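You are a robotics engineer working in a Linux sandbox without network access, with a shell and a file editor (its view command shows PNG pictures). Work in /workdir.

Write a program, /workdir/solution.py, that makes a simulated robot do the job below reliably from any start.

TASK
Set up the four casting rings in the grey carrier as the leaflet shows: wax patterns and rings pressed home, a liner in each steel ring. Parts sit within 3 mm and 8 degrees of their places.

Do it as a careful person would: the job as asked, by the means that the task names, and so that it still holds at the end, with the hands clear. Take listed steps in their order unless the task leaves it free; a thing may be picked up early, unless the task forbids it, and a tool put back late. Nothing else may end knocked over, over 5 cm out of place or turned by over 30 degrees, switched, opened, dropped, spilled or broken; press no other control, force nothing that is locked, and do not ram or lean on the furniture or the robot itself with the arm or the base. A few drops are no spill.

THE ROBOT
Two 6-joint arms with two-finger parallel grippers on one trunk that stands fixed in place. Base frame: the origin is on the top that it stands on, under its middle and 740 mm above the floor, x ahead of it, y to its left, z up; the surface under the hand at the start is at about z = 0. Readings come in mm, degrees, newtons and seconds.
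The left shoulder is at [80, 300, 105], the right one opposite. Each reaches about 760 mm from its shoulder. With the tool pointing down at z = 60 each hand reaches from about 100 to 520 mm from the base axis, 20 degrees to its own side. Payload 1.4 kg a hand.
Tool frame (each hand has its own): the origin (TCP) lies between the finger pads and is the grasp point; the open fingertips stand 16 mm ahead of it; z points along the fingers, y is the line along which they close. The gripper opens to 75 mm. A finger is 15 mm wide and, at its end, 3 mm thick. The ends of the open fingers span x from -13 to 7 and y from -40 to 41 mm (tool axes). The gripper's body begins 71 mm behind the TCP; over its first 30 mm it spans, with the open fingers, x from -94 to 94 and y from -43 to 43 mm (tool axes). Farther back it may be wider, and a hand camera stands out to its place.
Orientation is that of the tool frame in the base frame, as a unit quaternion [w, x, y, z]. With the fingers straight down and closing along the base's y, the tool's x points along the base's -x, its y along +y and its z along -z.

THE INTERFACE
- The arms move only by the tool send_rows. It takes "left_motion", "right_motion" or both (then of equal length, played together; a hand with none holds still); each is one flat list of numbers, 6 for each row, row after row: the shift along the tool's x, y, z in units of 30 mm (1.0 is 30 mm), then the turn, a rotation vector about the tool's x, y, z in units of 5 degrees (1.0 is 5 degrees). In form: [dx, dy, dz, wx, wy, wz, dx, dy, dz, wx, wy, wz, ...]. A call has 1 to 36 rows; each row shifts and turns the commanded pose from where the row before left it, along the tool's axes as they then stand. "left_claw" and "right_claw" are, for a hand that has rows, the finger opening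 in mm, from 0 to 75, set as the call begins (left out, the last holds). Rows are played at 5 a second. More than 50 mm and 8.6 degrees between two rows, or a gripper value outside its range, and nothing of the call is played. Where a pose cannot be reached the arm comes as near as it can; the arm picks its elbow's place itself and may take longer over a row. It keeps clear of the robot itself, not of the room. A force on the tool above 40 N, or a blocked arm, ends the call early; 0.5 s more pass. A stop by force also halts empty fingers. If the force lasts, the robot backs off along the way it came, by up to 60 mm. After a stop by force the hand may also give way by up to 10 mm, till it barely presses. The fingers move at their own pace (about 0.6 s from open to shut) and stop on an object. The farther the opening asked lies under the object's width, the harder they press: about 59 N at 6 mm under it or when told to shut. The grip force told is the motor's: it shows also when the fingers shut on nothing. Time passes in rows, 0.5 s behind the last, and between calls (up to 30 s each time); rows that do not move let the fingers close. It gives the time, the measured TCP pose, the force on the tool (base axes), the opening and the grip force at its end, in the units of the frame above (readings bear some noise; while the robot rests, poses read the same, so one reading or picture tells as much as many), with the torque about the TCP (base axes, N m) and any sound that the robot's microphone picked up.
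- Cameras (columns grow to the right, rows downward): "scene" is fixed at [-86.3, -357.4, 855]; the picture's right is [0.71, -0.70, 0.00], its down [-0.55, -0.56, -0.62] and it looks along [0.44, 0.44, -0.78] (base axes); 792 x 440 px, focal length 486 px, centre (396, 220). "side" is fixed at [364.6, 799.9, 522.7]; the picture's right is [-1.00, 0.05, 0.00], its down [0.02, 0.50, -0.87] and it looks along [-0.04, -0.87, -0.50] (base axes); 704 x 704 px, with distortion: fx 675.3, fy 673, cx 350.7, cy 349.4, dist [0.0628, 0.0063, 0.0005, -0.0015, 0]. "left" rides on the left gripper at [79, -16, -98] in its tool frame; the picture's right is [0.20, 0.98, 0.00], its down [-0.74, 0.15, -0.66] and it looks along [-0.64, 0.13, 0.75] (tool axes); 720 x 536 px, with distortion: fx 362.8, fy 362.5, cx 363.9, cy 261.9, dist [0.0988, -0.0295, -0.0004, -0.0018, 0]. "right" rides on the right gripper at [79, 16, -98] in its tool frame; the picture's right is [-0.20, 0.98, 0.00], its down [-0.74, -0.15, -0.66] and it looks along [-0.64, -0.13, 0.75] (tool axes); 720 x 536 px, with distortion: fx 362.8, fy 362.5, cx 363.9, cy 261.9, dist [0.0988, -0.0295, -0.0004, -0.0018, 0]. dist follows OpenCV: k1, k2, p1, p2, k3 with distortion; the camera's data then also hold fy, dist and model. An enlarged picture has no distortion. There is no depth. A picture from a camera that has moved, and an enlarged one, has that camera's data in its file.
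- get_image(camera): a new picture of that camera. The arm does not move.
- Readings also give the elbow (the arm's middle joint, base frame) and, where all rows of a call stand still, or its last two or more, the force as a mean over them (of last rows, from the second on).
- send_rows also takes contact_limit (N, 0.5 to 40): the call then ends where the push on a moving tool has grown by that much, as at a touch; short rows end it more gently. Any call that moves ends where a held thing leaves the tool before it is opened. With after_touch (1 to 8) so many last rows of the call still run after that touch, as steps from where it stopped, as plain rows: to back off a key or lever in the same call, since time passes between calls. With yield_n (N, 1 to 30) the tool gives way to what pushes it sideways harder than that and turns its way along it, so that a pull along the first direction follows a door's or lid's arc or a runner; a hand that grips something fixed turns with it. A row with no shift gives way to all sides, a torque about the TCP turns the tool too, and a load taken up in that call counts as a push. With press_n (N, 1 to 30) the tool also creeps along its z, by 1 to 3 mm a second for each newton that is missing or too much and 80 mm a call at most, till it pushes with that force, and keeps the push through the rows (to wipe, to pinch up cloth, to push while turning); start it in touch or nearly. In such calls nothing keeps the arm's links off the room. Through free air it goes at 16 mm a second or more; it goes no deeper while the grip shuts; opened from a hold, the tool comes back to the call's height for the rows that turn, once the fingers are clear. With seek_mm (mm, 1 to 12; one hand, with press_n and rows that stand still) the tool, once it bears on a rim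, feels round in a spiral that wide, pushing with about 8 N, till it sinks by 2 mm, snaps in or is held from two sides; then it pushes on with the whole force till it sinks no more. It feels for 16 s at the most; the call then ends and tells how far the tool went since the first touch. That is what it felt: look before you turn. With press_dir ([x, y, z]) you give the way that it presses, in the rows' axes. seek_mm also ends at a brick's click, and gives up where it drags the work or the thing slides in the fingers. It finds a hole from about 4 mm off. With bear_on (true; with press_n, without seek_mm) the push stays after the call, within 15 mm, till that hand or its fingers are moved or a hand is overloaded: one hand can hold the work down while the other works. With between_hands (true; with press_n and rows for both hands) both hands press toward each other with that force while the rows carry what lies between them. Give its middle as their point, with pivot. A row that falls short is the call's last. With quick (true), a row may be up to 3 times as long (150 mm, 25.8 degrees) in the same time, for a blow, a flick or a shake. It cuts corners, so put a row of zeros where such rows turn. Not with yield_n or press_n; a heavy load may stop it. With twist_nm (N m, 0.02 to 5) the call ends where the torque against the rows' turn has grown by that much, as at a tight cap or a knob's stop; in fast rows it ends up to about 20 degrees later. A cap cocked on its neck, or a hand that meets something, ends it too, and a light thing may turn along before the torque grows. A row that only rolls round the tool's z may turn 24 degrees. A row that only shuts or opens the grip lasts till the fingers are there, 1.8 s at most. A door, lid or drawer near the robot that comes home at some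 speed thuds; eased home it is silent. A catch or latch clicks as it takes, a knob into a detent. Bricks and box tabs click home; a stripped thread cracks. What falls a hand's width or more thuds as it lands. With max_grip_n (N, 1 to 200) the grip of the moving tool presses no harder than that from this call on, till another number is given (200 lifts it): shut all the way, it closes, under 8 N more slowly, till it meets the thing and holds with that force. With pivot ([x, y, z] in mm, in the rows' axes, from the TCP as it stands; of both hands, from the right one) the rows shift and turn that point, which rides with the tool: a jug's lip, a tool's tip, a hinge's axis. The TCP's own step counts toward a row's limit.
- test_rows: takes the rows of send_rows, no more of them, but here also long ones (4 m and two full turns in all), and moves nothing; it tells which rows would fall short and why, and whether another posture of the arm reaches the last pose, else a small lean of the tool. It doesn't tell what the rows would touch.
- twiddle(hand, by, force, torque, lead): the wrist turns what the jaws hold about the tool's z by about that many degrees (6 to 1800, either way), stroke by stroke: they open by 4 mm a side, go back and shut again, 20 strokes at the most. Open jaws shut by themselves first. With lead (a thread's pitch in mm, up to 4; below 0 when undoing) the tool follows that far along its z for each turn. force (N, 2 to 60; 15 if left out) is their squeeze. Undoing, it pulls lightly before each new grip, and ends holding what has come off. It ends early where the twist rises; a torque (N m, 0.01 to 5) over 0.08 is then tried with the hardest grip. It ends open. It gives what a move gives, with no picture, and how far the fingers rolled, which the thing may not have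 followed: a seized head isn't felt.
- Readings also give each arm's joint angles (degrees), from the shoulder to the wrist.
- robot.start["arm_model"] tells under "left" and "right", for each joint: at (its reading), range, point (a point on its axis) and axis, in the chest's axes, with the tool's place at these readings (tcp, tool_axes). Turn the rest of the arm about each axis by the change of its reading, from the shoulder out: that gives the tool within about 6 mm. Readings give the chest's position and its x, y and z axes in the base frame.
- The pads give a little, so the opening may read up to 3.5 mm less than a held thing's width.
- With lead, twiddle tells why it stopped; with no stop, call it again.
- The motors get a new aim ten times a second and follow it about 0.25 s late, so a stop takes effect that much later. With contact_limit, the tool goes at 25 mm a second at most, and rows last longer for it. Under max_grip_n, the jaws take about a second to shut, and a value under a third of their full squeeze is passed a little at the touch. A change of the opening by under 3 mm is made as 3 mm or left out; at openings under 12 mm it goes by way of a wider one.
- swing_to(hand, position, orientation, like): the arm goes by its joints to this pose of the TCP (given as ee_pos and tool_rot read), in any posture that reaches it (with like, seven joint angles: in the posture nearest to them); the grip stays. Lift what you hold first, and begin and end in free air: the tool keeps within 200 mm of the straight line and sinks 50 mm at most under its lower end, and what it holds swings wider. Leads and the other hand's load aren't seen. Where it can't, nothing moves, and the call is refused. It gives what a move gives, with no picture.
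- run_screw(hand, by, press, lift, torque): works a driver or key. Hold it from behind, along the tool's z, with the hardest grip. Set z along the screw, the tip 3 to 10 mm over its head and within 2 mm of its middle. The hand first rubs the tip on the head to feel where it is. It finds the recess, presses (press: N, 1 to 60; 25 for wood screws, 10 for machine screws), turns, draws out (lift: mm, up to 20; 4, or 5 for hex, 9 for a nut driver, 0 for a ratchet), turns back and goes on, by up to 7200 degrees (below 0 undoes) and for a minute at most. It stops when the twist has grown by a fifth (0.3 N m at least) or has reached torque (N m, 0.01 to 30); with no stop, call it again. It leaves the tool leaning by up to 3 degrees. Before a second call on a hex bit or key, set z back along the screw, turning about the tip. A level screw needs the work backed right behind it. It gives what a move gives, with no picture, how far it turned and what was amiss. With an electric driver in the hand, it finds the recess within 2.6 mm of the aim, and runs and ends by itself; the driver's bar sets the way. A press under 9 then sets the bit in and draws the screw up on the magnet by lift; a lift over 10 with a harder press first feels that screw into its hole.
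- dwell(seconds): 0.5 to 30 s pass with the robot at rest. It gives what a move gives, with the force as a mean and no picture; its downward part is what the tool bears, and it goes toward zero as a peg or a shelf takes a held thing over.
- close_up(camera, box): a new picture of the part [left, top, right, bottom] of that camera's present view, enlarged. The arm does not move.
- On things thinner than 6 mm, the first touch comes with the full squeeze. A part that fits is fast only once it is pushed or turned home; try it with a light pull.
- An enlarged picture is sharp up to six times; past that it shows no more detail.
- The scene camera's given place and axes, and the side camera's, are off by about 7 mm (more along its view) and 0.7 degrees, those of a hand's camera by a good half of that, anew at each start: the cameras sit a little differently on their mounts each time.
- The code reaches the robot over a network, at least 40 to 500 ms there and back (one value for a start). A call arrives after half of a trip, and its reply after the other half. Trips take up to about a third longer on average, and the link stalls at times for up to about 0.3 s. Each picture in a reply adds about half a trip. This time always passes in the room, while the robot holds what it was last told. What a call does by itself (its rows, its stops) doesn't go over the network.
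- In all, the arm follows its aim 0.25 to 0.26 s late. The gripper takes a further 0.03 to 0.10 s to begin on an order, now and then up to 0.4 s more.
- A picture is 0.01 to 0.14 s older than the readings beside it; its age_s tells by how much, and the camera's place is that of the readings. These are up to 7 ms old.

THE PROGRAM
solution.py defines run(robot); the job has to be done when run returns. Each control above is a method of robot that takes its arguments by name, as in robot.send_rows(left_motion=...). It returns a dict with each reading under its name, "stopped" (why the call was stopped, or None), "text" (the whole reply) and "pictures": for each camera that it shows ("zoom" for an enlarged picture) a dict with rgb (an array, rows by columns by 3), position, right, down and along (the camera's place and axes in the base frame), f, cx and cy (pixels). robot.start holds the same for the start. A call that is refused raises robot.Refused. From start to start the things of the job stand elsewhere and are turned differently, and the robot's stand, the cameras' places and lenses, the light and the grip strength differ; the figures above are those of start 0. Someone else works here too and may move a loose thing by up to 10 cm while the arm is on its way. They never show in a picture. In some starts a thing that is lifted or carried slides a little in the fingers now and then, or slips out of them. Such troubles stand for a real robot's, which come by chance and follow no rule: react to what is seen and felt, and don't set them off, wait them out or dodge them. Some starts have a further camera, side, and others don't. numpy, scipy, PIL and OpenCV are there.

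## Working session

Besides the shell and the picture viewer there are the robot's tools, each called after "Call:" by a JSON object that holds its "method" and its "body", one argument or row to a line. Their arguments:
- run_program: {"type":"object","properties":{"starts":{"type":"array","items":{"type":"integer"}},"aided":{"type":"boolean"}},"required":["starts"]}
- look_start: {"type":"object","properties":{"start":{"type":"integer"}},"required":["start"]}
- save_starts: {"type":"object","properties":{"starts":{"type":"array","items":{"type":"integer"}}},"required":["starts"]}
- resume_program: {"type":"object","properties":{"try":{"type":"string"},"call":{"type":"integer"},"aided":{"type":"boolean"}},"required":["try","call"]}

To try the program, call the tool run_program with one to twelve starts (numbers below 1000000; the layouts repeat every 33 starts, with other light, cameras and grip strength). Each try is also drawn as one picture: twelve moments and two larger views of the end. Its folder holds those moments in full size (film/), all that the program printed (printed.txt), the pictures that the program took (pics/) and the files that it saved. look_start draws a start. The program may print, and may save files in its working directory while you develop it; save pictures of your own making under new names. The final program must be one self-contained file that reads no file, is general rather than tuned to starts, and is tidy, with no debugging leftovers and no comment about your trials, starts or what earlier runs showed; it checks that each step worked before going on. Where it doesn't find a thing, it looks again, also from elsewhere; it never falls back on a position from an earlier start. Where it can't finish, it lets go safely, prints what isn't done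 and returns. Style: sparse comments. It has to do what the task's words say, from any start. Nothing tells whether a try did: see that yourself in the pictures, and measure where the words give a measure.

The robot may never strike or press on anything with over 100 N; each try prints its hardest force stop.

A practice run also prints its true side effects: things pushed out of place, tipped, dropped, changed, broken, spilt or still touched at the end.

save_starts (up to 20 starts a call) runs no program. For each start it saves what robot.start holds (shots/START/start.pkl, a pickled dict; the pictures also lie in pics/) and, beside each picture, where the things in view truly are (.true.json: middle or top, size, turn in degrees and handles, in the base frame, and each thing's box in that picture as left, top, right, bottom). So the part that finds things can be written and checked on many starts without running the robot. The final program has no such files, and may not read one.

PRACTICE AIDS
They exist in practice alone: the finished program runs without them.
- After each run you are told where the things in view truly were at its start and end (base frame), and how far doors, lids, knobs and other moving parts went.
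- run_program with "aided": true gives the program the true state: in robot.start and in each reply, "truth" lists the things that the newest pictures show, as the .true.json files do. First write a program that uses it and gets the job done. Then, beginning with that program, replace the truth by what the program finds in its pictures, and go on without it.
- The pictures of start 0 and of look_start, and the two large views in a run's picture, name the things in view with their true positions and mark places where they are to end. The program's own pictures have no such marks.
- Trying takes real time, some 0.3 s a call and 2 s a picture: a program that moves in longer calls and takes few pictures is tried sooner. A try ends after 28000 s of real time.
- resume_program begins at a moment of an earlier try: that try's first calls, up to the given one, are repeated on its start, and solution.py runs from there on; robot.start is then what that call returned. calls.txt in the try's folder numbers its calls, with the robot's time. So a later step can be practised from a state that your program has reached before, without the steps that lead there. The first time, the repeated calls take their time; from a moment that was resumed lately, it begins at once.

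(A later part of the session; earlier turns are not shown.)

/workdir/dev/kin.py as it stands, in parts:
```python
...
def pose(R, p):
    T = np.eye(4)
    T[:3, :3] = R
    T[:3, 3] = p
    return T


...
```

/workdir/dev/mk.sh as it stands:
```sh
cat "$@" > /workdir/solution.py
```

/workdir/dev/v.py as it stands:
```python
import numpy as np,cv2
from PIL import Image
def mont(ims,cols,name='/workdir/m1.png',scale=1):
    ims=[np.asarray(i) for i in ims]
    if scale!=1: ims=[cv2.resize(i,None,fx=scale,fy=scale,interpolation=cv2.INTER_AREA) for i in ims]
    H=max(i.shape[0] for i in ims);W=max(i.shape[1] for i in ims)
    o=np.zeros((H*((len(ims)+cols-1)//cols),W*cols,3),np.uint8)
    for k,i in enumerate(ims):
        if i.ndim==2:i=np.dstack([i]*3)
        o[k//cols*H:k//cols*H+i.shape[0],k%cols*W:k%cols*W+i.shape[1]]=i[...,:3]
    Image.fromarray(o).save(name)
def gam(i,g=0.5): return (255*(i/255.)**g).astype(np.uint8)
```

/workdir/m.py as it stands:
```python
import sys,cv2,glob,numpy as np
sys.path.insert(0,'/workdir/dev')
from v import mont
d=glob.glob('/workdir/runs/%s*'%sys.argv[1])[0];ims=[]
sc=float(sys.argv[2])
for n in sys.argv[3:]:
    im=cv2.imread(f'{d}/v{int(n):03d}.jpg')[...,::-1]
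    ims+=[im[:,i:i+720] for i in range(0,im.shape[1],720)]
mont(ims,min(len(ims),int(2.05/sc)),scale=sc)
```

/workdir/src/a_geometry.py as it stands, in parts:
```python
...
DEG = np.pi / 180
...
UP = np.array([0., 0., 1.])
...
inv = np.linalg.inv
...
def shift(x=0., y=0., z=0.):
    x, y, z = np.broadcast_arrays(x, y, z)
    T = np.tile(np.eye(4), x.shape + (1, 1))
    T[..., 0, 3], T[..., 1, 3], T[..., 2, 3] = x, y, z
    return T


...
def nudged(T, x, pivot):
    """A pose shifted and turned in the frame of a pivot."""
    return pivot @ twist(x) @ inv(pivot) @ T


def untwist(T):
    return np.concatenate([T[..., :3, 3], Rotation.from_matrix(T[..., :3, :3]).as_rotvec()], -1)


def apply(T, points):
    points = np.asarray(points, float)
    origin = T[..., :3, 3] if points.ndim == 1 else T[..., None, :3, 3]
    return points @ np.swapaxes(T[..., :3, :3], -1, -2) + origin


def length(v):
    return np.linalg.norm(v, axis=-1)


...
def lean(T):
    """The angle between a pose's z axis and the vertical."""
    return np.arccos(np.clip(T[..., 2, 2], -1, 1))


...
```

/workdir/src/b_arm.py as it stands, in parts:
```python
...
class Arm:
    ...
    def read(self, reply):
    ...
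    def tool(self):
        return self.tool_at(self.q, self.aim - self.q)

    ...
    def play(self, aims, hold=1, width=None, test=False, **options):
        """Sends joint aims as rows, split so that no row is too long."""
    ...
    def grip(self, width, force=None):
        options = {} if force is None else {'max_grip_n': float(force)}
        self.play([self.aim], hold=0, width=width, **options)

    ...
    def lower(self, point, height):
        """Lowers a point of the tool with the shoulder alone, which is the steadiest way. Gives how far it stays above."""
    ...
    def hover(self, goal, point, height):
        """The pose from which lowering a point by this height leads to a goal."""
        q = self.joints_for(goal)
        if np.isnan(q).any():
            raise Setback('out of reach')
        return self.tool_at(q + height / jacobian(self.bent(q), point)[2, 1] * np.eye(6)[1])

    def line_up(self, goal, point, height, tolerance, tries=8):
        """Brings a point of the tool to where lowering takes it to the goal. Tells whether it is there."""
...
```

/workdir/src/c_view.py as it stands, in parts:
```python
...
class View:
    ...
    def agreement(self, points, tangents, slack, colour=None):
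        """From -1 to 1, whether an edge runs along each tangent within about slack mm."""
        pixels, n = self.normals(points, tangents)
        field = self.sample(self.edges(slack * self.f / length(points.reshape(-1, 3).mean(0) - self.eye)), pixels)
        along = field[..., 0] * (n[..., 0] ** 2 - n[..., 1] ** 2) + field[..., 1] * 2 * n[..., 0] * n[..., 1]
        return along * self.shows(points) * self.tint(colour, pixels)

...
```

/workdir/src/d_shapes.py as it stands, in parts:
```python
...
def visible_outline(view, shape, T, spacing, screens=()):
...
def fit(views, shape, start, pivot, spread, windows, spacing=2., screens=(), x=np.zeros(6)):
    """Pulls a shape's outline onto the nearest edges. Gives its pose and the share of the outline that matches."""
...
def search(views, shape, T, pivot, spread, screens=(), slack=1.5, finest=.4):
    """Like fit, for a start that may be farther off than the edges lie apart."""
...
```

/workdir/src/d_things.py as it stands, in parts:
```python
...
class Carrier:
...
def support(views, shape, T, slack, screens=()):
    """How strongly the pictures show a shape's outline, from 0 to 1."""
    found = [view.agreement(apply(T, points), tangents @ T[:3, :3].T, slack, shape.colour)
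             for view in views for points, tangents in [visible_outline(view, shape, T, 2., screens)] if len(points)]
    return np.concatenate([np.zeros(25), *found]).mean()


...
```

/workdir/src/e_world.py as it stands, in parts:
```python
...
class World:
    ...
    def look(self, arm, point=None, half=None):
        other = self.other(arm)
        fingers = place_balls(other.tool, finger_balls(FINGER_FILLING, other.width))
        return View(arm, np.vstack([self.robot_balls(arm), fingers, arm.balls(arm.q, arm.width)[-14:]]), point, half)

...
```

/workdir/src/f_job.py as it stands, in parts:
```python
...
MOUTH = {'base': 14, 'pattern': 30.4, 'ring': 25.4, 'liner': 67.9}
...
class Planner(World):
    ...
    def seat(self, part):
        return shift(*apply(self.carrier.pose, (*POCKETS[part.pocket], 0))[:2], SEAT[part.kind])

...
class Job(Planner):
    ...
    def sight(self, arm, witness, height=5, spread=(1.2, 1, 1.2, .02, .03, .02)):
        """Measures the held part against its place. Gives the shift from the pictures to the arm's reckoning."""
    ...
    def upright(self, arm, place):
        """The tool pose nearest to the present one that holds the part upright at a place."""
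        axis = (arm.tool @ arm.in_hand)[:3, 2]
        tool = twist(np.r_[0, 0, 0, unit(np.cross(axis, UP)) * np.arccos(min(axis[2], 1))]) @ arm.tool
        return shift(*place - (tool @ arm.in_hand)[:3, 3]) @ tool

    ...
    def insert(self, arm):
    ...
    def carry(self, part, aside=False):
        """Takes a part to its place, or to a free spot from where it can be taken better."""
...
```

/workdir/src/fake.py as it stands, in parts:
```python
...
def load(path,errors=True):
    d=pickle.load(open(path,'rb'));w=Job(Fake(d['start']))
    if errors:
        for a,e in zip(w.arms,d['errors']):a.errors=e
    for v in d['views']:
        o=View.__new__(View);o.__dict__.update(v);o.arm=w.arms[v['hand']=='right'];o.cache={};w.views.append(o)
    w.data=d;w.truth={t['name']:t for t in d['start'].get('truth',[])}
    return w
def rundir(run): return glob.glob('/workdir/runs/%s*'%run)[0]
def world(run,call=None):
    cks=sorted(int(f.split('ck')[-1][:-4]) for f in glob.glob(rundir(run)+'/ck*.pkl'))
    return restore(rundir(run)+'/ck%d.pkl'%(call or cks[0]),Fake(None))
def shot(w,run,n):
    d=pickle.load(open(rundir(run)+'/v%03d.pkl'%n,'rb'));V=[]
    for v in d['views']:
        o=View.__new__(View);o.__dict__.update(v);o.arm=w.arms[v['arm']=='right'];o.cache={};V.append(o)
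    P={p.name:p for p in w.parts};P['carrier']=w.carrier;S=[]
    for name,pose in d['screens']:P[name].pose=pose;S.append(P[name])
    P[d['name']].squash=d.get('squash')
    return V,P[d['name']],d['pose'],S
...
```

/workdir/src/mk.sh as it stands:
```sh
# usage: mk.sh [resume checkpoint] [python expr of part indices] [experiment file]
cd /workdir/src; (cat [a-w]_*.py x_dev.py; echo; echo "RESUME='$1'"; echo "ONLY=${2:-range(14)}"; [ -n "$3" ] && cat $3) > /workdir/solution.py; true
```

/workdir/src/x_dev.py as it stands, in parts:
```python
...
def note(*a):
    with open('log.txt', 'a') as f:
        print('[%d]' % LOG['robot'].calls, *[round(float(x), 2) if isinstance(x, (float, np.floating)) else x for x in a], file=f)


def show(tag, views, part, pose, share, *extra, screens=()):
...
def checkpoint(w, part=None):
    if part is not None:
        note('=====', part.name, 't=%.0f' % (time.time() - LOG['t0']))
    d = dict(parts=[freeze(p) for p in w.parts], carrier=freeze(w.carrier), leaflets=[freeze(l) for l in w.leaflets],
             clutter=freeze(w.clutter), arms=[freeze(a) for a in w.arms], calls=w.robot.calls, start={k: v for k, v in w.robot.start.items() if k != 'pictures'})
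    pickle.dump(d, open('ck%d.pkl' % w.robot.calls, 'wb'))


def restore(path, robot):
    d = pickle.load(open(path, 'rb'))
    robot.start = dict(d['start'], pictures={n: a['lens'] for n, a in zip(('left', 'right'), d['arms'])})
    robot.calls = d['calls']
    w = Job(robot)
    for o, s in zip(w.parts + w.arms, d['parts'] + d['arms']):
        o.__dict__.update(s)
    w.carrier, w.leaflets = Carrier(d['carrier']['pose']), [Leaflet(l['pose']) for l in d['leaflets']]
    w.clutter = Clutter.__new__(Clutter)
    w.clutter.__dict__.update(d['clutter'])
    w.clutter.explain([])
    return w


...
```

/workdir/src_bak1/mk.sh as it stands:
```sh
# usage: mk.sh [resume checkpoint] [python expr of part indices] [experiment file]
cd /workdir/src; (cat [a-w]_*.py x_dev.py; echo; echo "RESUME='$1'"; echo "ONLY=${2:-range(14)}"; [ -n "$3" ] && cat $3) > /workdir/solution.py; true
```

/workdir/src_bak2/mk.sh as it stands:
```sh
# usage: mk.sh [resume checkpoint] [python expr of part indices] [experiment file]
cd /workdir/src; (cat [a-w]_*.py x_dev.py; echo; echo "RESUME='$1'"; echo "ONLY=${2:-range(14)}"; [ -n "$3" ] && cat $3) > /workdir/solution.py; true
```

View /workdir/m1.png

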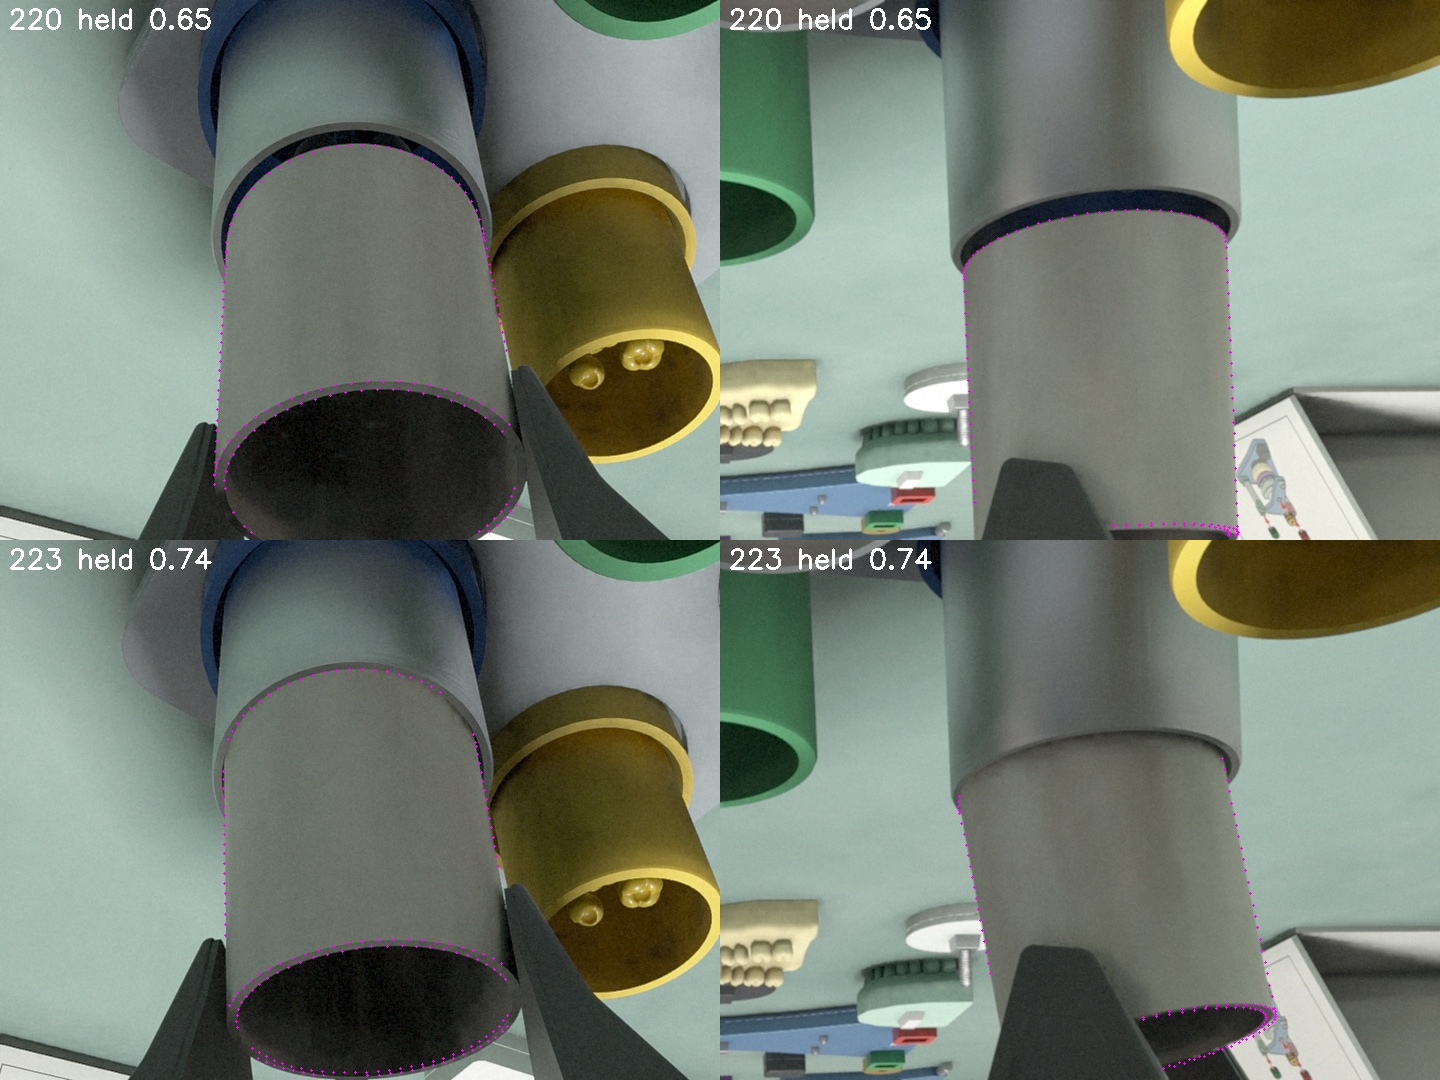

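```bash
cd /workdir; cp -r src src_bak3; python3 - <<'E'
import sys
sys.path.insert(0,'/workdir/src'); from ed import *
sub('x_dev.py',"calls=w.robot.calls, start=","held=[(a.held and a.held.name, a.taken_at, a.held and a.held.squash) for a in w.arms], calls=w.robot.calls, start=",
"    w.carrier, w.leaflets = Carrier(","""    for a, (name, taken, squash) in zip(w.arms, d.get('held', [])):
        if name:
            a.held, a.taken_at = next(p for p in w.parts if p.name == name), taken
            a.held.squash = squash
    w.carrier, w.leaflets = Carrier(""")
E
cat > exp_l1.py <<'E'
class Stop(Exception): pass
OFFSET = np.array([0., 0., 0.])
def trial(w, arm, witness):
    part = arm.held
    mouth = np.r_[w.seat(part)[:2, 3], MOUTH[part.kind]]
    for _ in range(5):
        offset = w.sight(arm, witness)
        foot, goal = arm.in_hand[:3, 3], w.upright(arm, mouth + offset + arm.tool[:3, :3] @ OFFSET * [1, 1, 0])
        note('off hover', untwist(inv(arm.hover(goal, foot, 3.5) @ arm.in_hand) @ arm.tool @ arm.in_hand) * [1, 1, 1, 57, 57, 57])
        if arm.line_up(goal, foot, 3.5, .6, tries=0) and lean(part.pose) < 3 * DEG:
            break
        arm.line_up(goal, foot, 3.5, .45)
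    checkpoint(w)
    note('lowered', arm.lower(foot, mouth[2] + offset[2] - .5), apply(arm.tool, foot) - offset - mouth)
    w.sight(arm, witness)
    miss = part.pose[:3, 3] - mouth
    print('seen at', miss, miss * [1, 1, 0] @ arm.tool[:3, :3], lean(part.pose) / DEG)
    arm.held = None
    arm.grip(arm.width + 10, 200)
    arm.play([arm.aim], hold=2)
    views = [w.look(a, mouth + 10 * UP, 50) for a in (arm, witness)]
    show('after', views, part, part.pose, 0)
    raise Stop
def experiment(w):
    Job.enter = trial
    try:
        arm = w.arms[1]
        trial(w, arm, w.arms[0]) if arm.held else w.carry(w.parts[-1])
    except Stop:
        pass
    w.free_hands = lambda: None
E
sh src/mk.sh /workdir/runs/028_start0/ck1221.pkl "" /workdir/exp_l1.py
```

```text
(no output)
```

Call:
{"method": "resume_program", "body": {
  "try": "028_start0",
  "call": 1221
}}

```text
start 0: the program ran to its end; ended at 1962 s after 40 calls; force stops 0; side effects: none; picture: runs/029_start0/film.png
truly, at the start (base frame, mm): ring carrier middle [255.0, 19.0, 7.0], turned -95.0 degrees; red sprue base middle [139.0, 183.0, 11.0], turned 15.0 degrees; small ring liner middle [411.0, -13.0, 25.0], turned -34.0 degrees; green sprue base middle [348.0, 161.0, 11.0], turned -32.0 degrees; yellow sprue base middle [270.0, 302.0, 11.0], turned 79.0 degrees; blue sprue base middle [249.0, 145.0, 11.0], turned -90.0 degrees; large ring liner middle [410.0, -181.0, 25.0], turned -113.0 degrees; red wax pattern middle [361.0, 310.0, 4.0], turned -158.0 degrees; small steel ring middle [183.0, -115.0, 17.0], turned -75.0 degrees; green wax pattern middle [554.0, 286.0, 4.0], turned 41.0 degrees; green silicone ring middle [385.0, -84.0, 20.0], turned 52.0 degrees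; yellow wax pattern middle [409.0, 51.0, 6.0], turned -55.0 degrees; yellow silicone ring middle [207.0, -226.0, 27.0], turned -127.0 degrees; blue wax pattern middle [440.0, 285.0, 7.0], turned 82.0 degrees; large steel ring middle [403.0, -268.0, 27.0], turned -160.0 degrees; green post middle [442.0, -338.0, 53.0], turned -90.0 degrees
truly, at the end (base frame, mm): ring carrier middle [256.0, 19.0, 7.0], turned -95.0 degrees; red sprue base middle [222.0, 59.0, 19.0], turned -81.0 degrees; small ring liner middle [222.0, 59.0, 39.0], turned 13.0 degrees; green sprue base middle [216.0, -15.0, 19.0], turned 13.0 degrees; yellow sprue base middle [293.0, 53.0, 19.0], turned 16.0 degrees; blue sprue base middle [287.0, -22.0, 19.0], turned -48.0 degrees; large ring liner middle [286.0, -22.0, 39.0], turned -71.0 degrees; red wax pattern middle [222.0, 59.0, 38.0], turned 127.0 degrees; small steel ring middle [222.0, 59.0, 42.0], turned 170.0 degrees; green wax pattern middle [216.0, -16.0, 38.0], turned -76.0 degrees; green silicone ring middle [275.0, -234.0, 20.0], turned -88.0 degrees; yellow wax pattern middle [317.0, 8.0, 32.0], turned 177.0 degrees; yellow silicone ring middle [290.0, 56.0, 46.0], turned -150.0 degrees; blue wax pattern middle [287.0, -22.0, 38.0], turned -16.0 degrees; large steel ring middle [287.0, -22.0, 41.0], turned -116.0 degrees; wax stand middle [424.0, 185.0, 9.0], turned -90.0 degrees
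seen at [0.2 0.1 0.6] [-0.2 -0.1  0. ] 0.5044953371744464
Not done: the large ring liner (what it goes into is not ready).
```

```bash
cd /workdir; tail -12 runs/029_start0/log.txt | cut -c1-150; sed -i 's/^OFFSET = .*/OFFSET = np.array([0., 1.6, 0.])/' exp_l1.py; sh src/mk.sh /workdir/runs/028_start0/ck1221.pkl "" /workdir/exp_l1.py
```

```text
[1250] #9 held share 0.72 [-0.1 -0.1  0.2  0.8  0.1  2.9]
[1250] off hover [-0.2  1.   0.4  0.2 -0.  -0. ]
[1252] #10 anchor share 0.71 [ 1.4 -0.7 -0.2]
[1253] #11 anchor share 0.78 [ 1.6 -2.7  1.5]
[1253] #12 held share 0.68 [ 0.1  0.1 -0.1  0.   0.2  0.2]
[1253] off hover [-0.3  0.1  0.5 -0.1 -0.  -0. ]
[1255] lowered 0.64 [-0.3  0.6  0.1]
[1256] #13 anchor share 0.73 [ 0.9 -0.1 -0.3]
[1257] #14 anchor share 0.73 [ 2.  -2.4  2.3]
[1257] #15 held share 0.58 [ 0.1  0.1 -0.4  0.1 -0.3  0.3]
[1261] #16 after share 0.00
[1261] END t=47
```

Call:
{"method": "resume_program", "body": {
  "try": "028_start0",
  "call": 1221
}}

```text
start 0: the program ran to its end; ended at 1963 s after 39 calls; force stops 0; side effects: none; picture: runs/030_start0/film.png
truly, at the start (base frame, mm): ring carrier middle [255.0, 19.0, 7.0], turned -95.0 degrees; red sprue base middle [139.0, 183.0, 11.0], turned 15.0 degrees; small ring liner middle [411.0, -13.0, 25.0], turned -34.0 degrees; green sprue base middle [348.0, 161.0, 11.0], turned -32.0 degrees; yellow sprue base middle [270.0, 302.0, 11.0], turned 79.0 degrees; blue sprue base middle [249.0, 145.0, 11.0], turned -90.0 degrees; large ring liner middle [410.0, -181.0, 25.0], turned -113.0 degrees; red wax pattern middle [361.0, 310.0, 4.0], turned -158.0 degrees; small steel ring middle [183.0, -115.0, 17.0], turned -75.0 degrees; green wax pattern middle [554.0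, 286.0, 4.0], turned 41.0 degrees; green silicone ring middle [385.0, -84.0, 20.0], turned 52.0 degrees; yellow wax pattern middle [409.0, 51.0, 6.0], turned -55.0 degrees; yellow silicone ring middle [207.0, -226.0, 27.0], turned -127.0 degrees; blue wax pattern middle [440.0, 285.0, 7.0], turned 82.0 degrees; large steel ring middle [403.0, -268.0, 27.0], turned -160.0 degrees; green post middle [442.0, -338.0, 53.0], turned -90.0 degrees
truly, at the end (base frame, mm): ring carrier middle [256.0, 19.0, 7.0], turned -95.0 degrees; red sprue base middle [222.0, 59.0, 19.0], turned -81.0 degrees; small ring liner middle [222.0, 59.0, 39.0], turned 13.0 degrees; green sprue base middle [216.0, -15.0, 19.0], turned 13.0 degrees; yellow sprue base middle [293.0, 53.0, 19.0], turned 16.0 degrees; blue sprue base middle [286.0, -22.0, 19.0], turned -48.0 degrees; large ring liner middle [284.0, -25.0, 87.0], turned -70.0 degrees; red wax pattern middle [222.0, 59.0, 38.0], turned 127.0 degrees; small steel ring middle [222.0, 59.0, 42.0], turned 170.0 degrees; green wax pattern middle [216.0, -16.0, 38.0], turned -76.0 degrees; green silicone ring middle [275.0, -234.0, 20.0], turned -88.0 degrees; yellow wax pattern middle [317.0, 8.0, 32.0], turned 177.0 degrees; yellow silicone ring middle [290.0, 56.0, 46.0], turned -150.0 degrees; blue wax pattern middle [286.0, -22.0, 38.0], turned -16.0 degrees; large steel ring middle [286.0, -22.0, 41.0], turned -117.0 degrees; wax stand middle [424.0, 185.0, 9.0], turned -90.0 degrees
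seen at [-0.7  1.5  0.3] [-0.3  1.6  0.1] 0.10563593360795044
Not done: the large ring liner (what it goes into is not ready).
```

```bash
cd /workdir; tail -6 runs/030_start0/log.txt | cut -c1-150; ls runs/030_start0/*.jpg | tail -1; n=$(ls runs/030_start0/*.jpg | wc -l); python3 m.py 030_start0 .7 $((n-1)) $n
```

```text
[1254] lowered 0.44 [-1.3  2.9 -0.1]
[1255] #10 anchor share 0.80 [ 0.8 -0.4 -0.1]
[1256] #11 anchor share 0.66 [ 0.2 -1.4  2.2]
[1256] #12 held share 0.74 [ 0.4  0.3 -0.8  0.1 -0.2 -0.2]
[1260] #13 after share 0.00
[1260] END t=43
runs/030_start0/v013.jpg
```

View /workdir/m1.png

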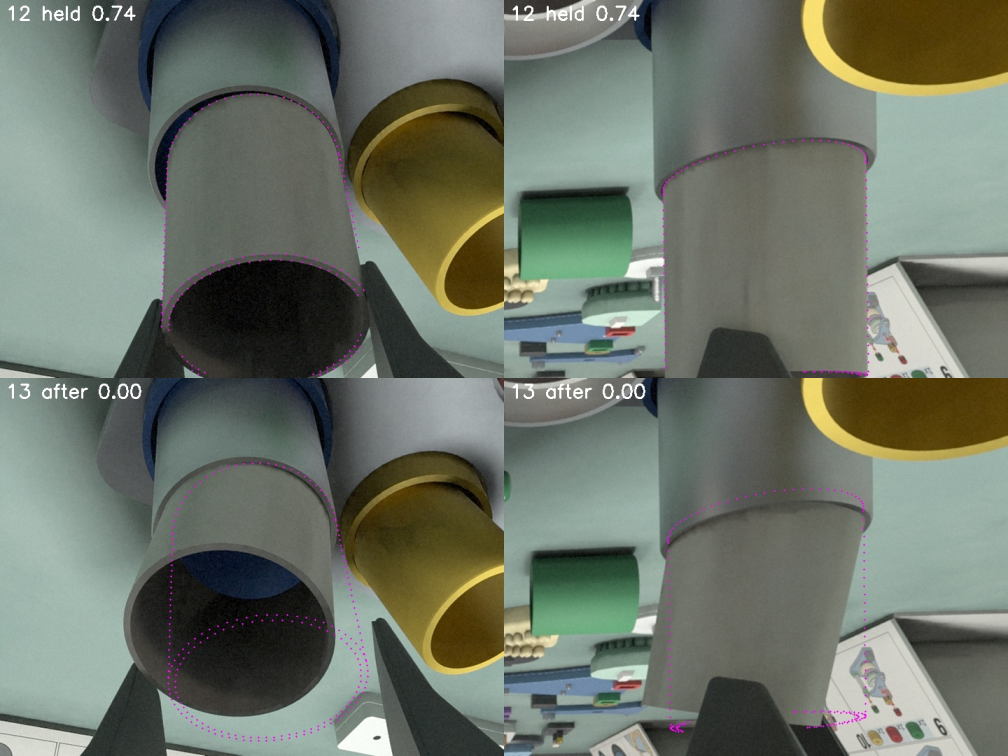

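```bash
cd /workdir; nproc; cat > t5.py <<'E'
exec(open('/workdir/src/fake.py').read())
import re, multiprocessing as mp
cv2.setNumThreads(1)
def scores(V,p,T,S):
    out=[]
    sh=p.shape
    T2,share=fit(V,sh,T,shift(*T[:3,3]),[1e-3]*3+[1e-5]*3,[.4],1.,S)
    A=[]
    for v in V:
        pts,tan=visible_outline(v,sh,T,1.,S)
        if len(pts): A.append(v.agreement(apply(T,pts),tan@T[:3,:3].T,.25,sh.colour))
    a=np.concatenate(A) if A else np.zeros(1)
    return [share,a.sum()/(len(a)+12),(a>.15).sum()/(len(a)+12),(a>.3).sum()/(len(a)+12),len(a)]
def one(arg):
    run,n,tag=arg
    w=W[run];V,p,T,S=shot(w,run,n)
    if getattr(p,'squash',None) is not None:T=T@p.squash
    if tag=='anchor':
        V[0].pose=V[0].pose.copy()
    r=np.random.default_rng(n)
    good=scores(V,p,T,S);bad=[]
    for k in range(2):
        d=r.normal(size=2);d*=r.uniform(7,12)/length(d)
        T0=nudged(T,np.r_[d,r.normal()*2,r.normal(size=3)*.1],shift(*T[:3,3]))
        P,_=search(V,p.shape,T0,shift(*T[:3,3]),[.7,.7,1.5,.04,.04,.01],S,1.3)
        bad.append(scores(V,p,P,S)+[length(P[:3,3]-T[:3,3])])
    return run,n,tag,getattr(p,'kind','carrier'),p.name,good,bad
jobs=[];W={}
for run in ('027_start0','027_start1','028_start0'):
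    W[run]=world(run)
    for m in re.finditer(r'#(\d+) (\w+) share',open(rundir(run)+'/log.txt').read()):
        n=int(m[1])
        if m[2] in('review','inspect','pregrasp') or n%4==0 and n<300: jobs.append((run,n,m[2]))
print(len(jobs))
with mp.Pool(4) as P: R=P.map(one,jobs,4)
pickle.dump(R,open('t5.pkl','wb'))
E
OMP_NUM_THREADS=1 OPENBLAS_NUM_THREADS=1 timeout 570 python3 t5.py; cat > t5b.py <<'E'
import pickle,numpy as np,collections
np.set_printoptions(precision=2,suppress=True,linewidth=200)
R=pickle.load(open('t5.pkl','rb'));G=collections.defaultdict(list)
for r in R:G[r[2],r[3]].append(r)
for k in sorted(G):
    g=np.array([r[5] for r in G[k]]);b=np.array([x for r in G[k] for x in r[6] if x[-1]>4])
    print('%-18s'%(k[0]+' '+k[1]),len(g),*['| %s %s'%(np.percentile(g[:,j],[0,15,50]),np.percentile(b[:,j],[50,90,100])) for j in (0,1,3)])
for r in R:
    if r[2]=='review' and r[5][1]<.3: print(r[0],r[1],r[4],np.array(r[5]))
E
python3 t5b.py
```

```text
2
377
anchor base        72 | [0.62 0.88 0.93] [0.39 0.55 0.67] | [0.31 0.77 0.84] [0.15 0.39 0.67] | [0.51 0.87 0.91] [0.28 0.52 0.8 ]
anchor carrier     10 | [0.63 0.71 0.79] [0.26 0.32 0.35] | [0.65 0.66 0.68] [0.14 0.2  0.21] | [0.75 0.75 0.77] [0.22 0.26 0.3 ]
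anchor ring        21 | [0.56 0.68 0.73] [0.42 0.51 0.57] | [0.51 0.67 0.78] [0.24 0.53 0.88] | [0.6  0.79 0.87] [0.38 0.66 0.93]
held base          11 | [0.79 0.81 0.86] [0.4  0.55 0.58] | [0.73 0.74 0.81] [0.08 0.25 0.37] | [0.83 0.85 0.9 ] [0.24 0.4  0.51]
held liner         11 | [0.51 0.63 0.68] [0.39 0.52 0.56] | [0.63 0.7  0.77] [0.14 0.32 0.38] | [0.78 0.8  0.85] [0.25 0.43 0.5 ]
held pattern       19 | [0.25 0.46 0.57] [0.38 0.51 0.59] | [0.02 0.14 0.22] [0.08 0.18 0.38] | [0.23 0.35 0.46] [0.22 0.35 0.54]
held ring          11 | [0.43 0.58 0.64] [0.41 0.55 0.57] | [0.07 0.59 0.78] [0.13 0.39 0.52] | [0.14 0.69 0.88] [0.25 0.52 0.61]
inspect base       8 | [0.41 0.63 0.72] [0.31 0.36 0.36] | [0.81 0.82 0.86] [0.15 0.27 0.39] | [0.92 0.94 0.96] [0.25 0.38 0.48]
inspect liner      12 | [0.27 0.35 0.59] [0.25 0.36 0.47] | [0.19 0.31 0.73] [0.12 0.37 0.51] | [0.22 0.4  0.88] [0.2  0.48 0.58]
inspect pattern    42 | [0.37 0.44 0.5 ] [0.23 0.32 0.39] | [0.16 0.27 0.35] [0.07 0.14 0.24] | [0.38 0.46 0.54] [0.17 0.26 0.35]
inspect ring       8 | [0.35 0.44 0.51] [0.31 0.39 0.43] | [0.37 0.45 0.62] [0.11 0.2  0.22] | [0.48 0.6  0.73] [0.19 0.29 0.37]
pregrasp base      8 | [0.82 0.84 0.87] [0.4  0.52 0.56] | [0.84 0.84 0.85] [0.14 0.24 0.3 ] | [0.94 0.95 0.96] [0.26 0.36 0.46]
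pregrasp liner     9 | [0.94 0.94 0.95] [0.41 0.45 0.62] | [0.71 0.75 0.79] [0.09 0.28 0.59] | [0.87 0.88 0.91] [0.16 0.37 0.65]
pregrasp pattern   35 | [0.37 0.5  0.61] [0.32 0.46 0.62] | [-0.02  0.21  0.3 ] [0.07 0.15 0.33] | [0.16 0.39 0.49] [0.17 0.29 0.52]
pregrasp ring      8 | [0.52 0.66 0.69] [0.37 0.43 0.54] | [0.45 0.48 0.67] [0.05 0.22 0.25] | [0.6  0.61 0.78] [0.15 0.31 0.34]
review base        10 | [0.89 0.91 0.93] [0.44 0.51 0.58] | [0.79 0.81 0.86] [0.1  0.25 0.36] | [0.89 0.91 0.94] [0.24 0.42 0.49]
review liner       11 | [0.46 0.49 0.69] [0.48 0.55 0.6 ] | [0.05 0.28 0.54] [0.35 0.51 0.58] | [0.19 0.42 0.63] [0.44 0.64 0.7 ]
review pattern     48 | [0.28 0.35 0.39] [0.41 0.53 0.65] | [-0.11  0.03  0.22] [0.07 0.16 0.24] | [0.15 0.27 0.41] [0.25 0.34 0.41]
review ring        23 | [0.42 0.57 0.74] [0.45 0.53 0.6 ] | [0.09 0.31 0.81] [0.08 0.5  0.57] | [0.21 0.44 0.88] [0.26 0.6  0.67]
027_start0 123 yellow wax pattern [ 0.38  0.17  0.44  0.34 89.  ]
027_start0 126 yellow wax pattern [  0.28   0.04   0.38   0.27 192.  ]
027_start0 135 yellow wax pattern [ 0.45  0.17  0.49  0.42 89.  ]
027_start0 138 yellow wax pattern [  0.32   0.26   0.6    0.47 199.  ]
027_start0 144 yellow wax pattern [ 0.45  0.14  0.4   0.37 88.  ]
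027_start0 147 yellow wax pattern [  0.35   0.23   0.53   0.46 186.  ]
027_start0 153 yellow wax pattern [ 0.45  0.14  0.41  0.35 89.  ]
027_start0 156 yellow wax pattern [  0.36   0.26   0.53   0.47 192.  ]
027_start0 162 yellow wax pattern [ 0.43  0.13  0.42  0.35 89.  ]
027_start0 171 yellow wax pattern [ 0.36  0.22  0.46  0.42 94.  ]
027_start0 180 yellow wax pattern [ 0.46  0.21  0.46  0.4  94.  ]
027_start0 227 small ring liner [  0.48   0.05   0.31   0.19 123.  ]
027_start0 231 small ring liner [  0.5    0.24   0.52   0.39 118.  ]
027_start1 144 yellow wax pattern [ 0.41  0.17  0.44  0.35 84.  ]
027_start1 147 yellow wax pattern [  0.44   0.22   0.48   0.41 196.  ]
027_start1 159 yellow wax pattern [ 0.38  0.22  0.52  0.4  85.  ]
027_start1 162 yellow wax pattern [  0.32   0.28   0.52   0.45 197.  ]
027_start1 178 blue wax pattern [  0.38  -0.03   0.24   0.2  107.  ]
027_start1 181 blue wax pattern [  0.31   0.06   0.35   0.26 248.  ]
027_start1 207 yellow wax pattern [ 0.43  0.25  0.55  0.47 83.  ]
027_start1 210 yellow wax pattern [  0.36   0.25   0.49   0.44 190.  ]
027_start1 212 blue wax pattern [  0.39  -0.04   0.28   0.23 108.  ]
027_start1 215 blue wax pattern [  0.29   0.02   0.33   0.27 251.  ]
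027_start1 220 yellow wax pattern [ 0.39  0.25  0.51  0.39 76.  ]
027_start1 223 yellow wax pattern [  0.35   0.22   0.48   0.41 190.  ]
027_start1 225 blue wax pattern [  0.36  -0.11   0.25   0.15 105.  ]
027_start1 228 blue wax pattern [  0.37   0.03   0.33   0.28 245.  ]
027_start1 233 yellow wax pattern [ 0.39  0.17  0.4   0.36 85.  ]
027_start1 236 yellow wax pattern [  0.43   0.29   0.57   0.5  192.  ]
027_start1 238 blue wax pattern [  0.44  -0.09   0.26   0.16 105.  ]
027_start1 241 blue wax pattern [  0.38   0.06   0.38   0.32 246.  ]
027_start1 246 yellow wax pattern [ 0.41  0.23  0.52  0.43 90.  ]
027_start1 249 yellow wax pattern [  0.36   0.24   0.48   0.41 196.  ]
027_start1 251 blue wax pattern [  0.46  -0.03   0.3    0.23 103.  ]
027_start1 254 blue wax pattern [  0.33   0.07   0.42   0.31 246.  ]
027_start1 259 yellow wax pattern [ 0.45  0.17  0.46  0.38 80.  ]
027_start1 262 yellow wax pattern [  0.39   0.29   0.58   0.51 183.  ]
027_start1 264 blue wax pattern [  0.44  -0.06   0.25   0.18 107.  ]
027_start1 267 blue wax pattern [  0.38   0.03   0.38   0.28 240.  ]
028_start0 109 green silicone ring [  0.55   0.09   0.38   0.24 350.  ]
028_start0 111 green silicone ring [  0.67   0.23   0.46   0.36 317.  ]
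028_start0 152 green silicone ring [  0.49   0.16   0.4    0.3  651.  ]
028_start0 156 green silicone ring [  0.42   0.09   0.3    0.21 613.  ]
```

```bash
cd /workdir; cat > t6.py <<'E'
exec(open('/workdir/src/fake.py').read())
import re, multiprocessing as mp
cv2.setNumThreads(1)
def scores(V,p,T,S):
    T2,share=fit(V,p.shape,T,shift(*T[:3,3]),[1e-3]*3+[1e-5]*3,[1.],1.,S)
    return [share]+[support(V,p.shape,T,s,S) for s in (.25,.5,1.,1.5)]
def one(arg):
    run,n,tag=arg
    w=W[run];V,p,T,S=shot(w,run,n)
    if getattr(p,'kind','')!='pattern':return None
    r=np.random.default_rng(n)
    good=scores(V,p,T,S);bad=[]
    for k in range(5):
        d=r.normal(size=2);d*=r.uniform(7,12)/length(d)
        T0=nudged(T,np.r_[d,r.normal()*2,r.normal(size=3)*.1],shift(*T[:3,3]))
        P,_=search(V,p.shape,T0,shift(*T[:3,3]),[.7,.7,1.5,.04,.04,.01],S,1.3)
        bad.append(scores(V,p,P,S)+[length(apply(P,30*UP)-apply(T,30*UP))])
    return run,n,tag,p.name,good,bad
jobs=[];W={}
for run in ('028_start0',):
    W[run]=world(run)
    for m in re.finditer(r'#(\d+) (\w+) share',open(rundir(run)+'/log.txt').read()):
        n=int(m[1])
        if m[2]!='anchor' and n<62: jobs.append((run,n,m[2]))
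with mp.Pool(2) as P: R=[r for r in P.map(one,jobs,4) if r]
for r in R:
    b=np.array([x for x in r[5] if x[-1]>4]);print(r[1],r[2][:6],r[3][:4],np.array(r[4]),b.max(0)[:5] if len(b) else '')
E
OMP_NUM_THREADS=1 OPENBLAS_NUM_THREADS=1 timeout 570 python3 t6.py; python3 - <<'E'
import pickle,numpy as np
np.set_printoptions(precision=2,suppress=True,linewidth=200)
R=pickle.load(open('/workdir/t5.pkl','rb'))
for r in R:
    if r[3]!='pattern' and .0<r[5][1]<.52: print(r[0][:10],r[1],r[2],r[4],np.array(r[5]))
E
```

```text
1 inspec gree [0.85 0.61 0.6  0.52 0.52] [0.29 0.09 0.13 0.14 0.14]
2 pregra gree [0.82 0.48 0.51 0.47 0.37] [0.33 0.09 0.1  0.11 0.15]
3 inspec gree [0.82 0.6  0.6  0.57 0.57] [0.3  0.14 0.12 0.12 0.12]
4 pregra gree [0.87 0.41 0.33 0.23 0.23] [0.45 0.1  0.13 0.1  0.1 ]
7 held gree [0.87 0.53 0.48 0.39 0.21] [0.54 0.26 0.28 0.26 0.13]
10 held gree [0.8  0.48 0.5  0.37 0.22] [0.46 0.09 0.09 0.07 0.03]
13 held gree [0.79 0.46 0.41 0.24 0.06] [0.6  0.23 0.26 0.37 0.17]
16 held gree [0.8  0.48 0.37 0.24 0.03] [0.54 0.11 0.09 0.1  0.11]
18 review gree [0.86 0.53 0.44 0.41 0.29] [0.6  0.18 0.15 0.14 0.11]
19 inspec yell [0.85 0.57 0.52 0.47 0.47] [0.26 0.08 0.08 0.04 0.04]
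20 pregra yell [0.75 0.45 0.41 0.38 0.38] [0.28 0.1  0.14 0.15 0.15]
21 inspec yell [0.69 0.5  0.5  0.43 0.43] [0.43 0.19 0.24 0.28 0.26]
22 pregra yell [0.83 0.51 0.48 0.46 0.46] [0.26 0.12 0.12 0.15 0.15]
25 held yell [0.86 0.52 0.51 0.48 0.39] [0.47 0.21 0.23 0.26 0.24]
28 held yell [0.79 0.43 0.41 0.45 0.4 ] [0.39 0.15 0.13 0.17 0.2 ]
31 held yell [0.84 0.47 0.48 0.48 0.39] [0.5  0.24 0.22 0.21 0.2 ]
34 held yell [0.76 0.45 0.48 0.49 0.43] [0.41 0.2  0.22 0.21 0.17]
37 held yell [0.74 0.38 0.39 0.37 0.3 ] [0.55 0.12 0.1  0.13 0.08]
39 review yell [0.79 0.45 0.43 0.39 0.22] [0.58 0.11 0.14 0.24 0.29]
40 inspec blue [0.77 0.55 0.5  0.4  0.4 ] [0.36 0.18 0.21 0.21 0.18]
41 pregra blue [0.77 0.45 0.45 0.43 0.43] [0.32 0.17 0.15 0.11 0.11]
42 inspec blue [0.7  0.48 0.47 0.41 0.41] [0.22 0.13 0.13 0.12 0.12]
43 pregra blue [0.77 0.59 0.61 0.56 0.56] [0.37 0.2  0.23 0.19 0.19]
46 held blue [0.79 0.32 0.29 0.25 0.22] [0.45 0.07 0.09 0.09 0.05]
49 held blue [0.71 0.29 0.27 0.17 0.13] [0.44 0.13 0.13 0.13 0.1 ]
52 held blue [0.74 0.24 0.28 0.18 0.16] [0.47 0.1  0.1  0.11 0.09]
55 held blue [0.65 0.2  0.15 0.16 0.19] [0.51 0.1  0.08 0.08 0.04]
57 review blue [0.74 0.44 0.46 0.37 0.23] [0.59 0.15 0.15 0.16 0.15]
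60 review blue [0.76 0.47 0.46 0.32 0.13] [0.46 0.08 0.08 0.1  0.09]
027_start0 185 inspect small steel ring [  0.35   0.37   0.54   0.48 729.  ]
027_start0 227 review small ring liner [  0.48   0.05   0.31   0.19 123.  ]
027_start0 231 review small ring liner [  0.5    0.24   0.52   0.39 118.  ]
027_start0 234 review small ring liner [  0.46   0.32   0.54   0.45 412.  ]
027_start0 236 review small ring liner [  0.6    0.4    0.61   0.54 181.  ]
027_start0 238 review small ring liner [  0.69   0.51   0.68   0.62 178.  ]
027_start1 271 inspect small steel ring [  0.49   0.45   0.68   0.6  602.  ]
027_start1 272 pregrasp small steel ring [  0.68   0.48   0.72   0.61 371.  ]
028_start0 76 held small steel ring [  0.58   0.47   0.58   0.54 566.  ]
028_start0 91 pregrasp green silicone ring [  0.73   0.45   0.65   0.6  399.  ]
028_start0 109 review green silicone ring [  0.55   0.09   0.38   0.24 350.  ]
028_start0 111 review green silicone ring [  0.67   0.23   0.46   0.36 317.  ]
028_start0 140 anchor blue sprue base [  0.83   0.52   0.7    0.64 221.  ]
028_start0 144 anchor blue sprue base [  0.62   0.31   0.62   0.51 118.  ]
028_start0 152 review green silicone ring [  0.49   0.16   0.4    0.3  651.  ]
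028_start0 156 review green silicone ring [  0.42   0.09   0.3    0.21 613.  ]
028_start0 157 review green silicone ring [  0.51   0.5    0.69   0.61 826.  ]
028_start0 160 held green silicone ring [  0.43   0.07   0.26   0.14 328.  ]
028_start0 278 inspect large ring liner [  0.27   0.19   0.25   0.22 887.  ]
028_start0 279 inspect large ring liner [  0.27   0.22   0.32   0.28 735.  ]
028_start0 292 anchor large steel ring [  0.58   0.51   0.68   0.6  233.  ]
028_start0 372 inspect large ring liner [  0.4    0.36   0.52   0.47 492.  ]
```

```bash
cd /workdir; python3 m.py 028_start0 .68 71 74 77 80 144 76; sed -n 1,3p runs/028_start0/calls.txt | cut -c1-300; grep -n close_up runs/030_start0/calls.txt | tail -1 | cut -c1-300
```

```text
1 1.1 s swing_to
2 2.1 s swing_to
3 2.2 s test_rows
1260:1260 1962.6 s close_up
```

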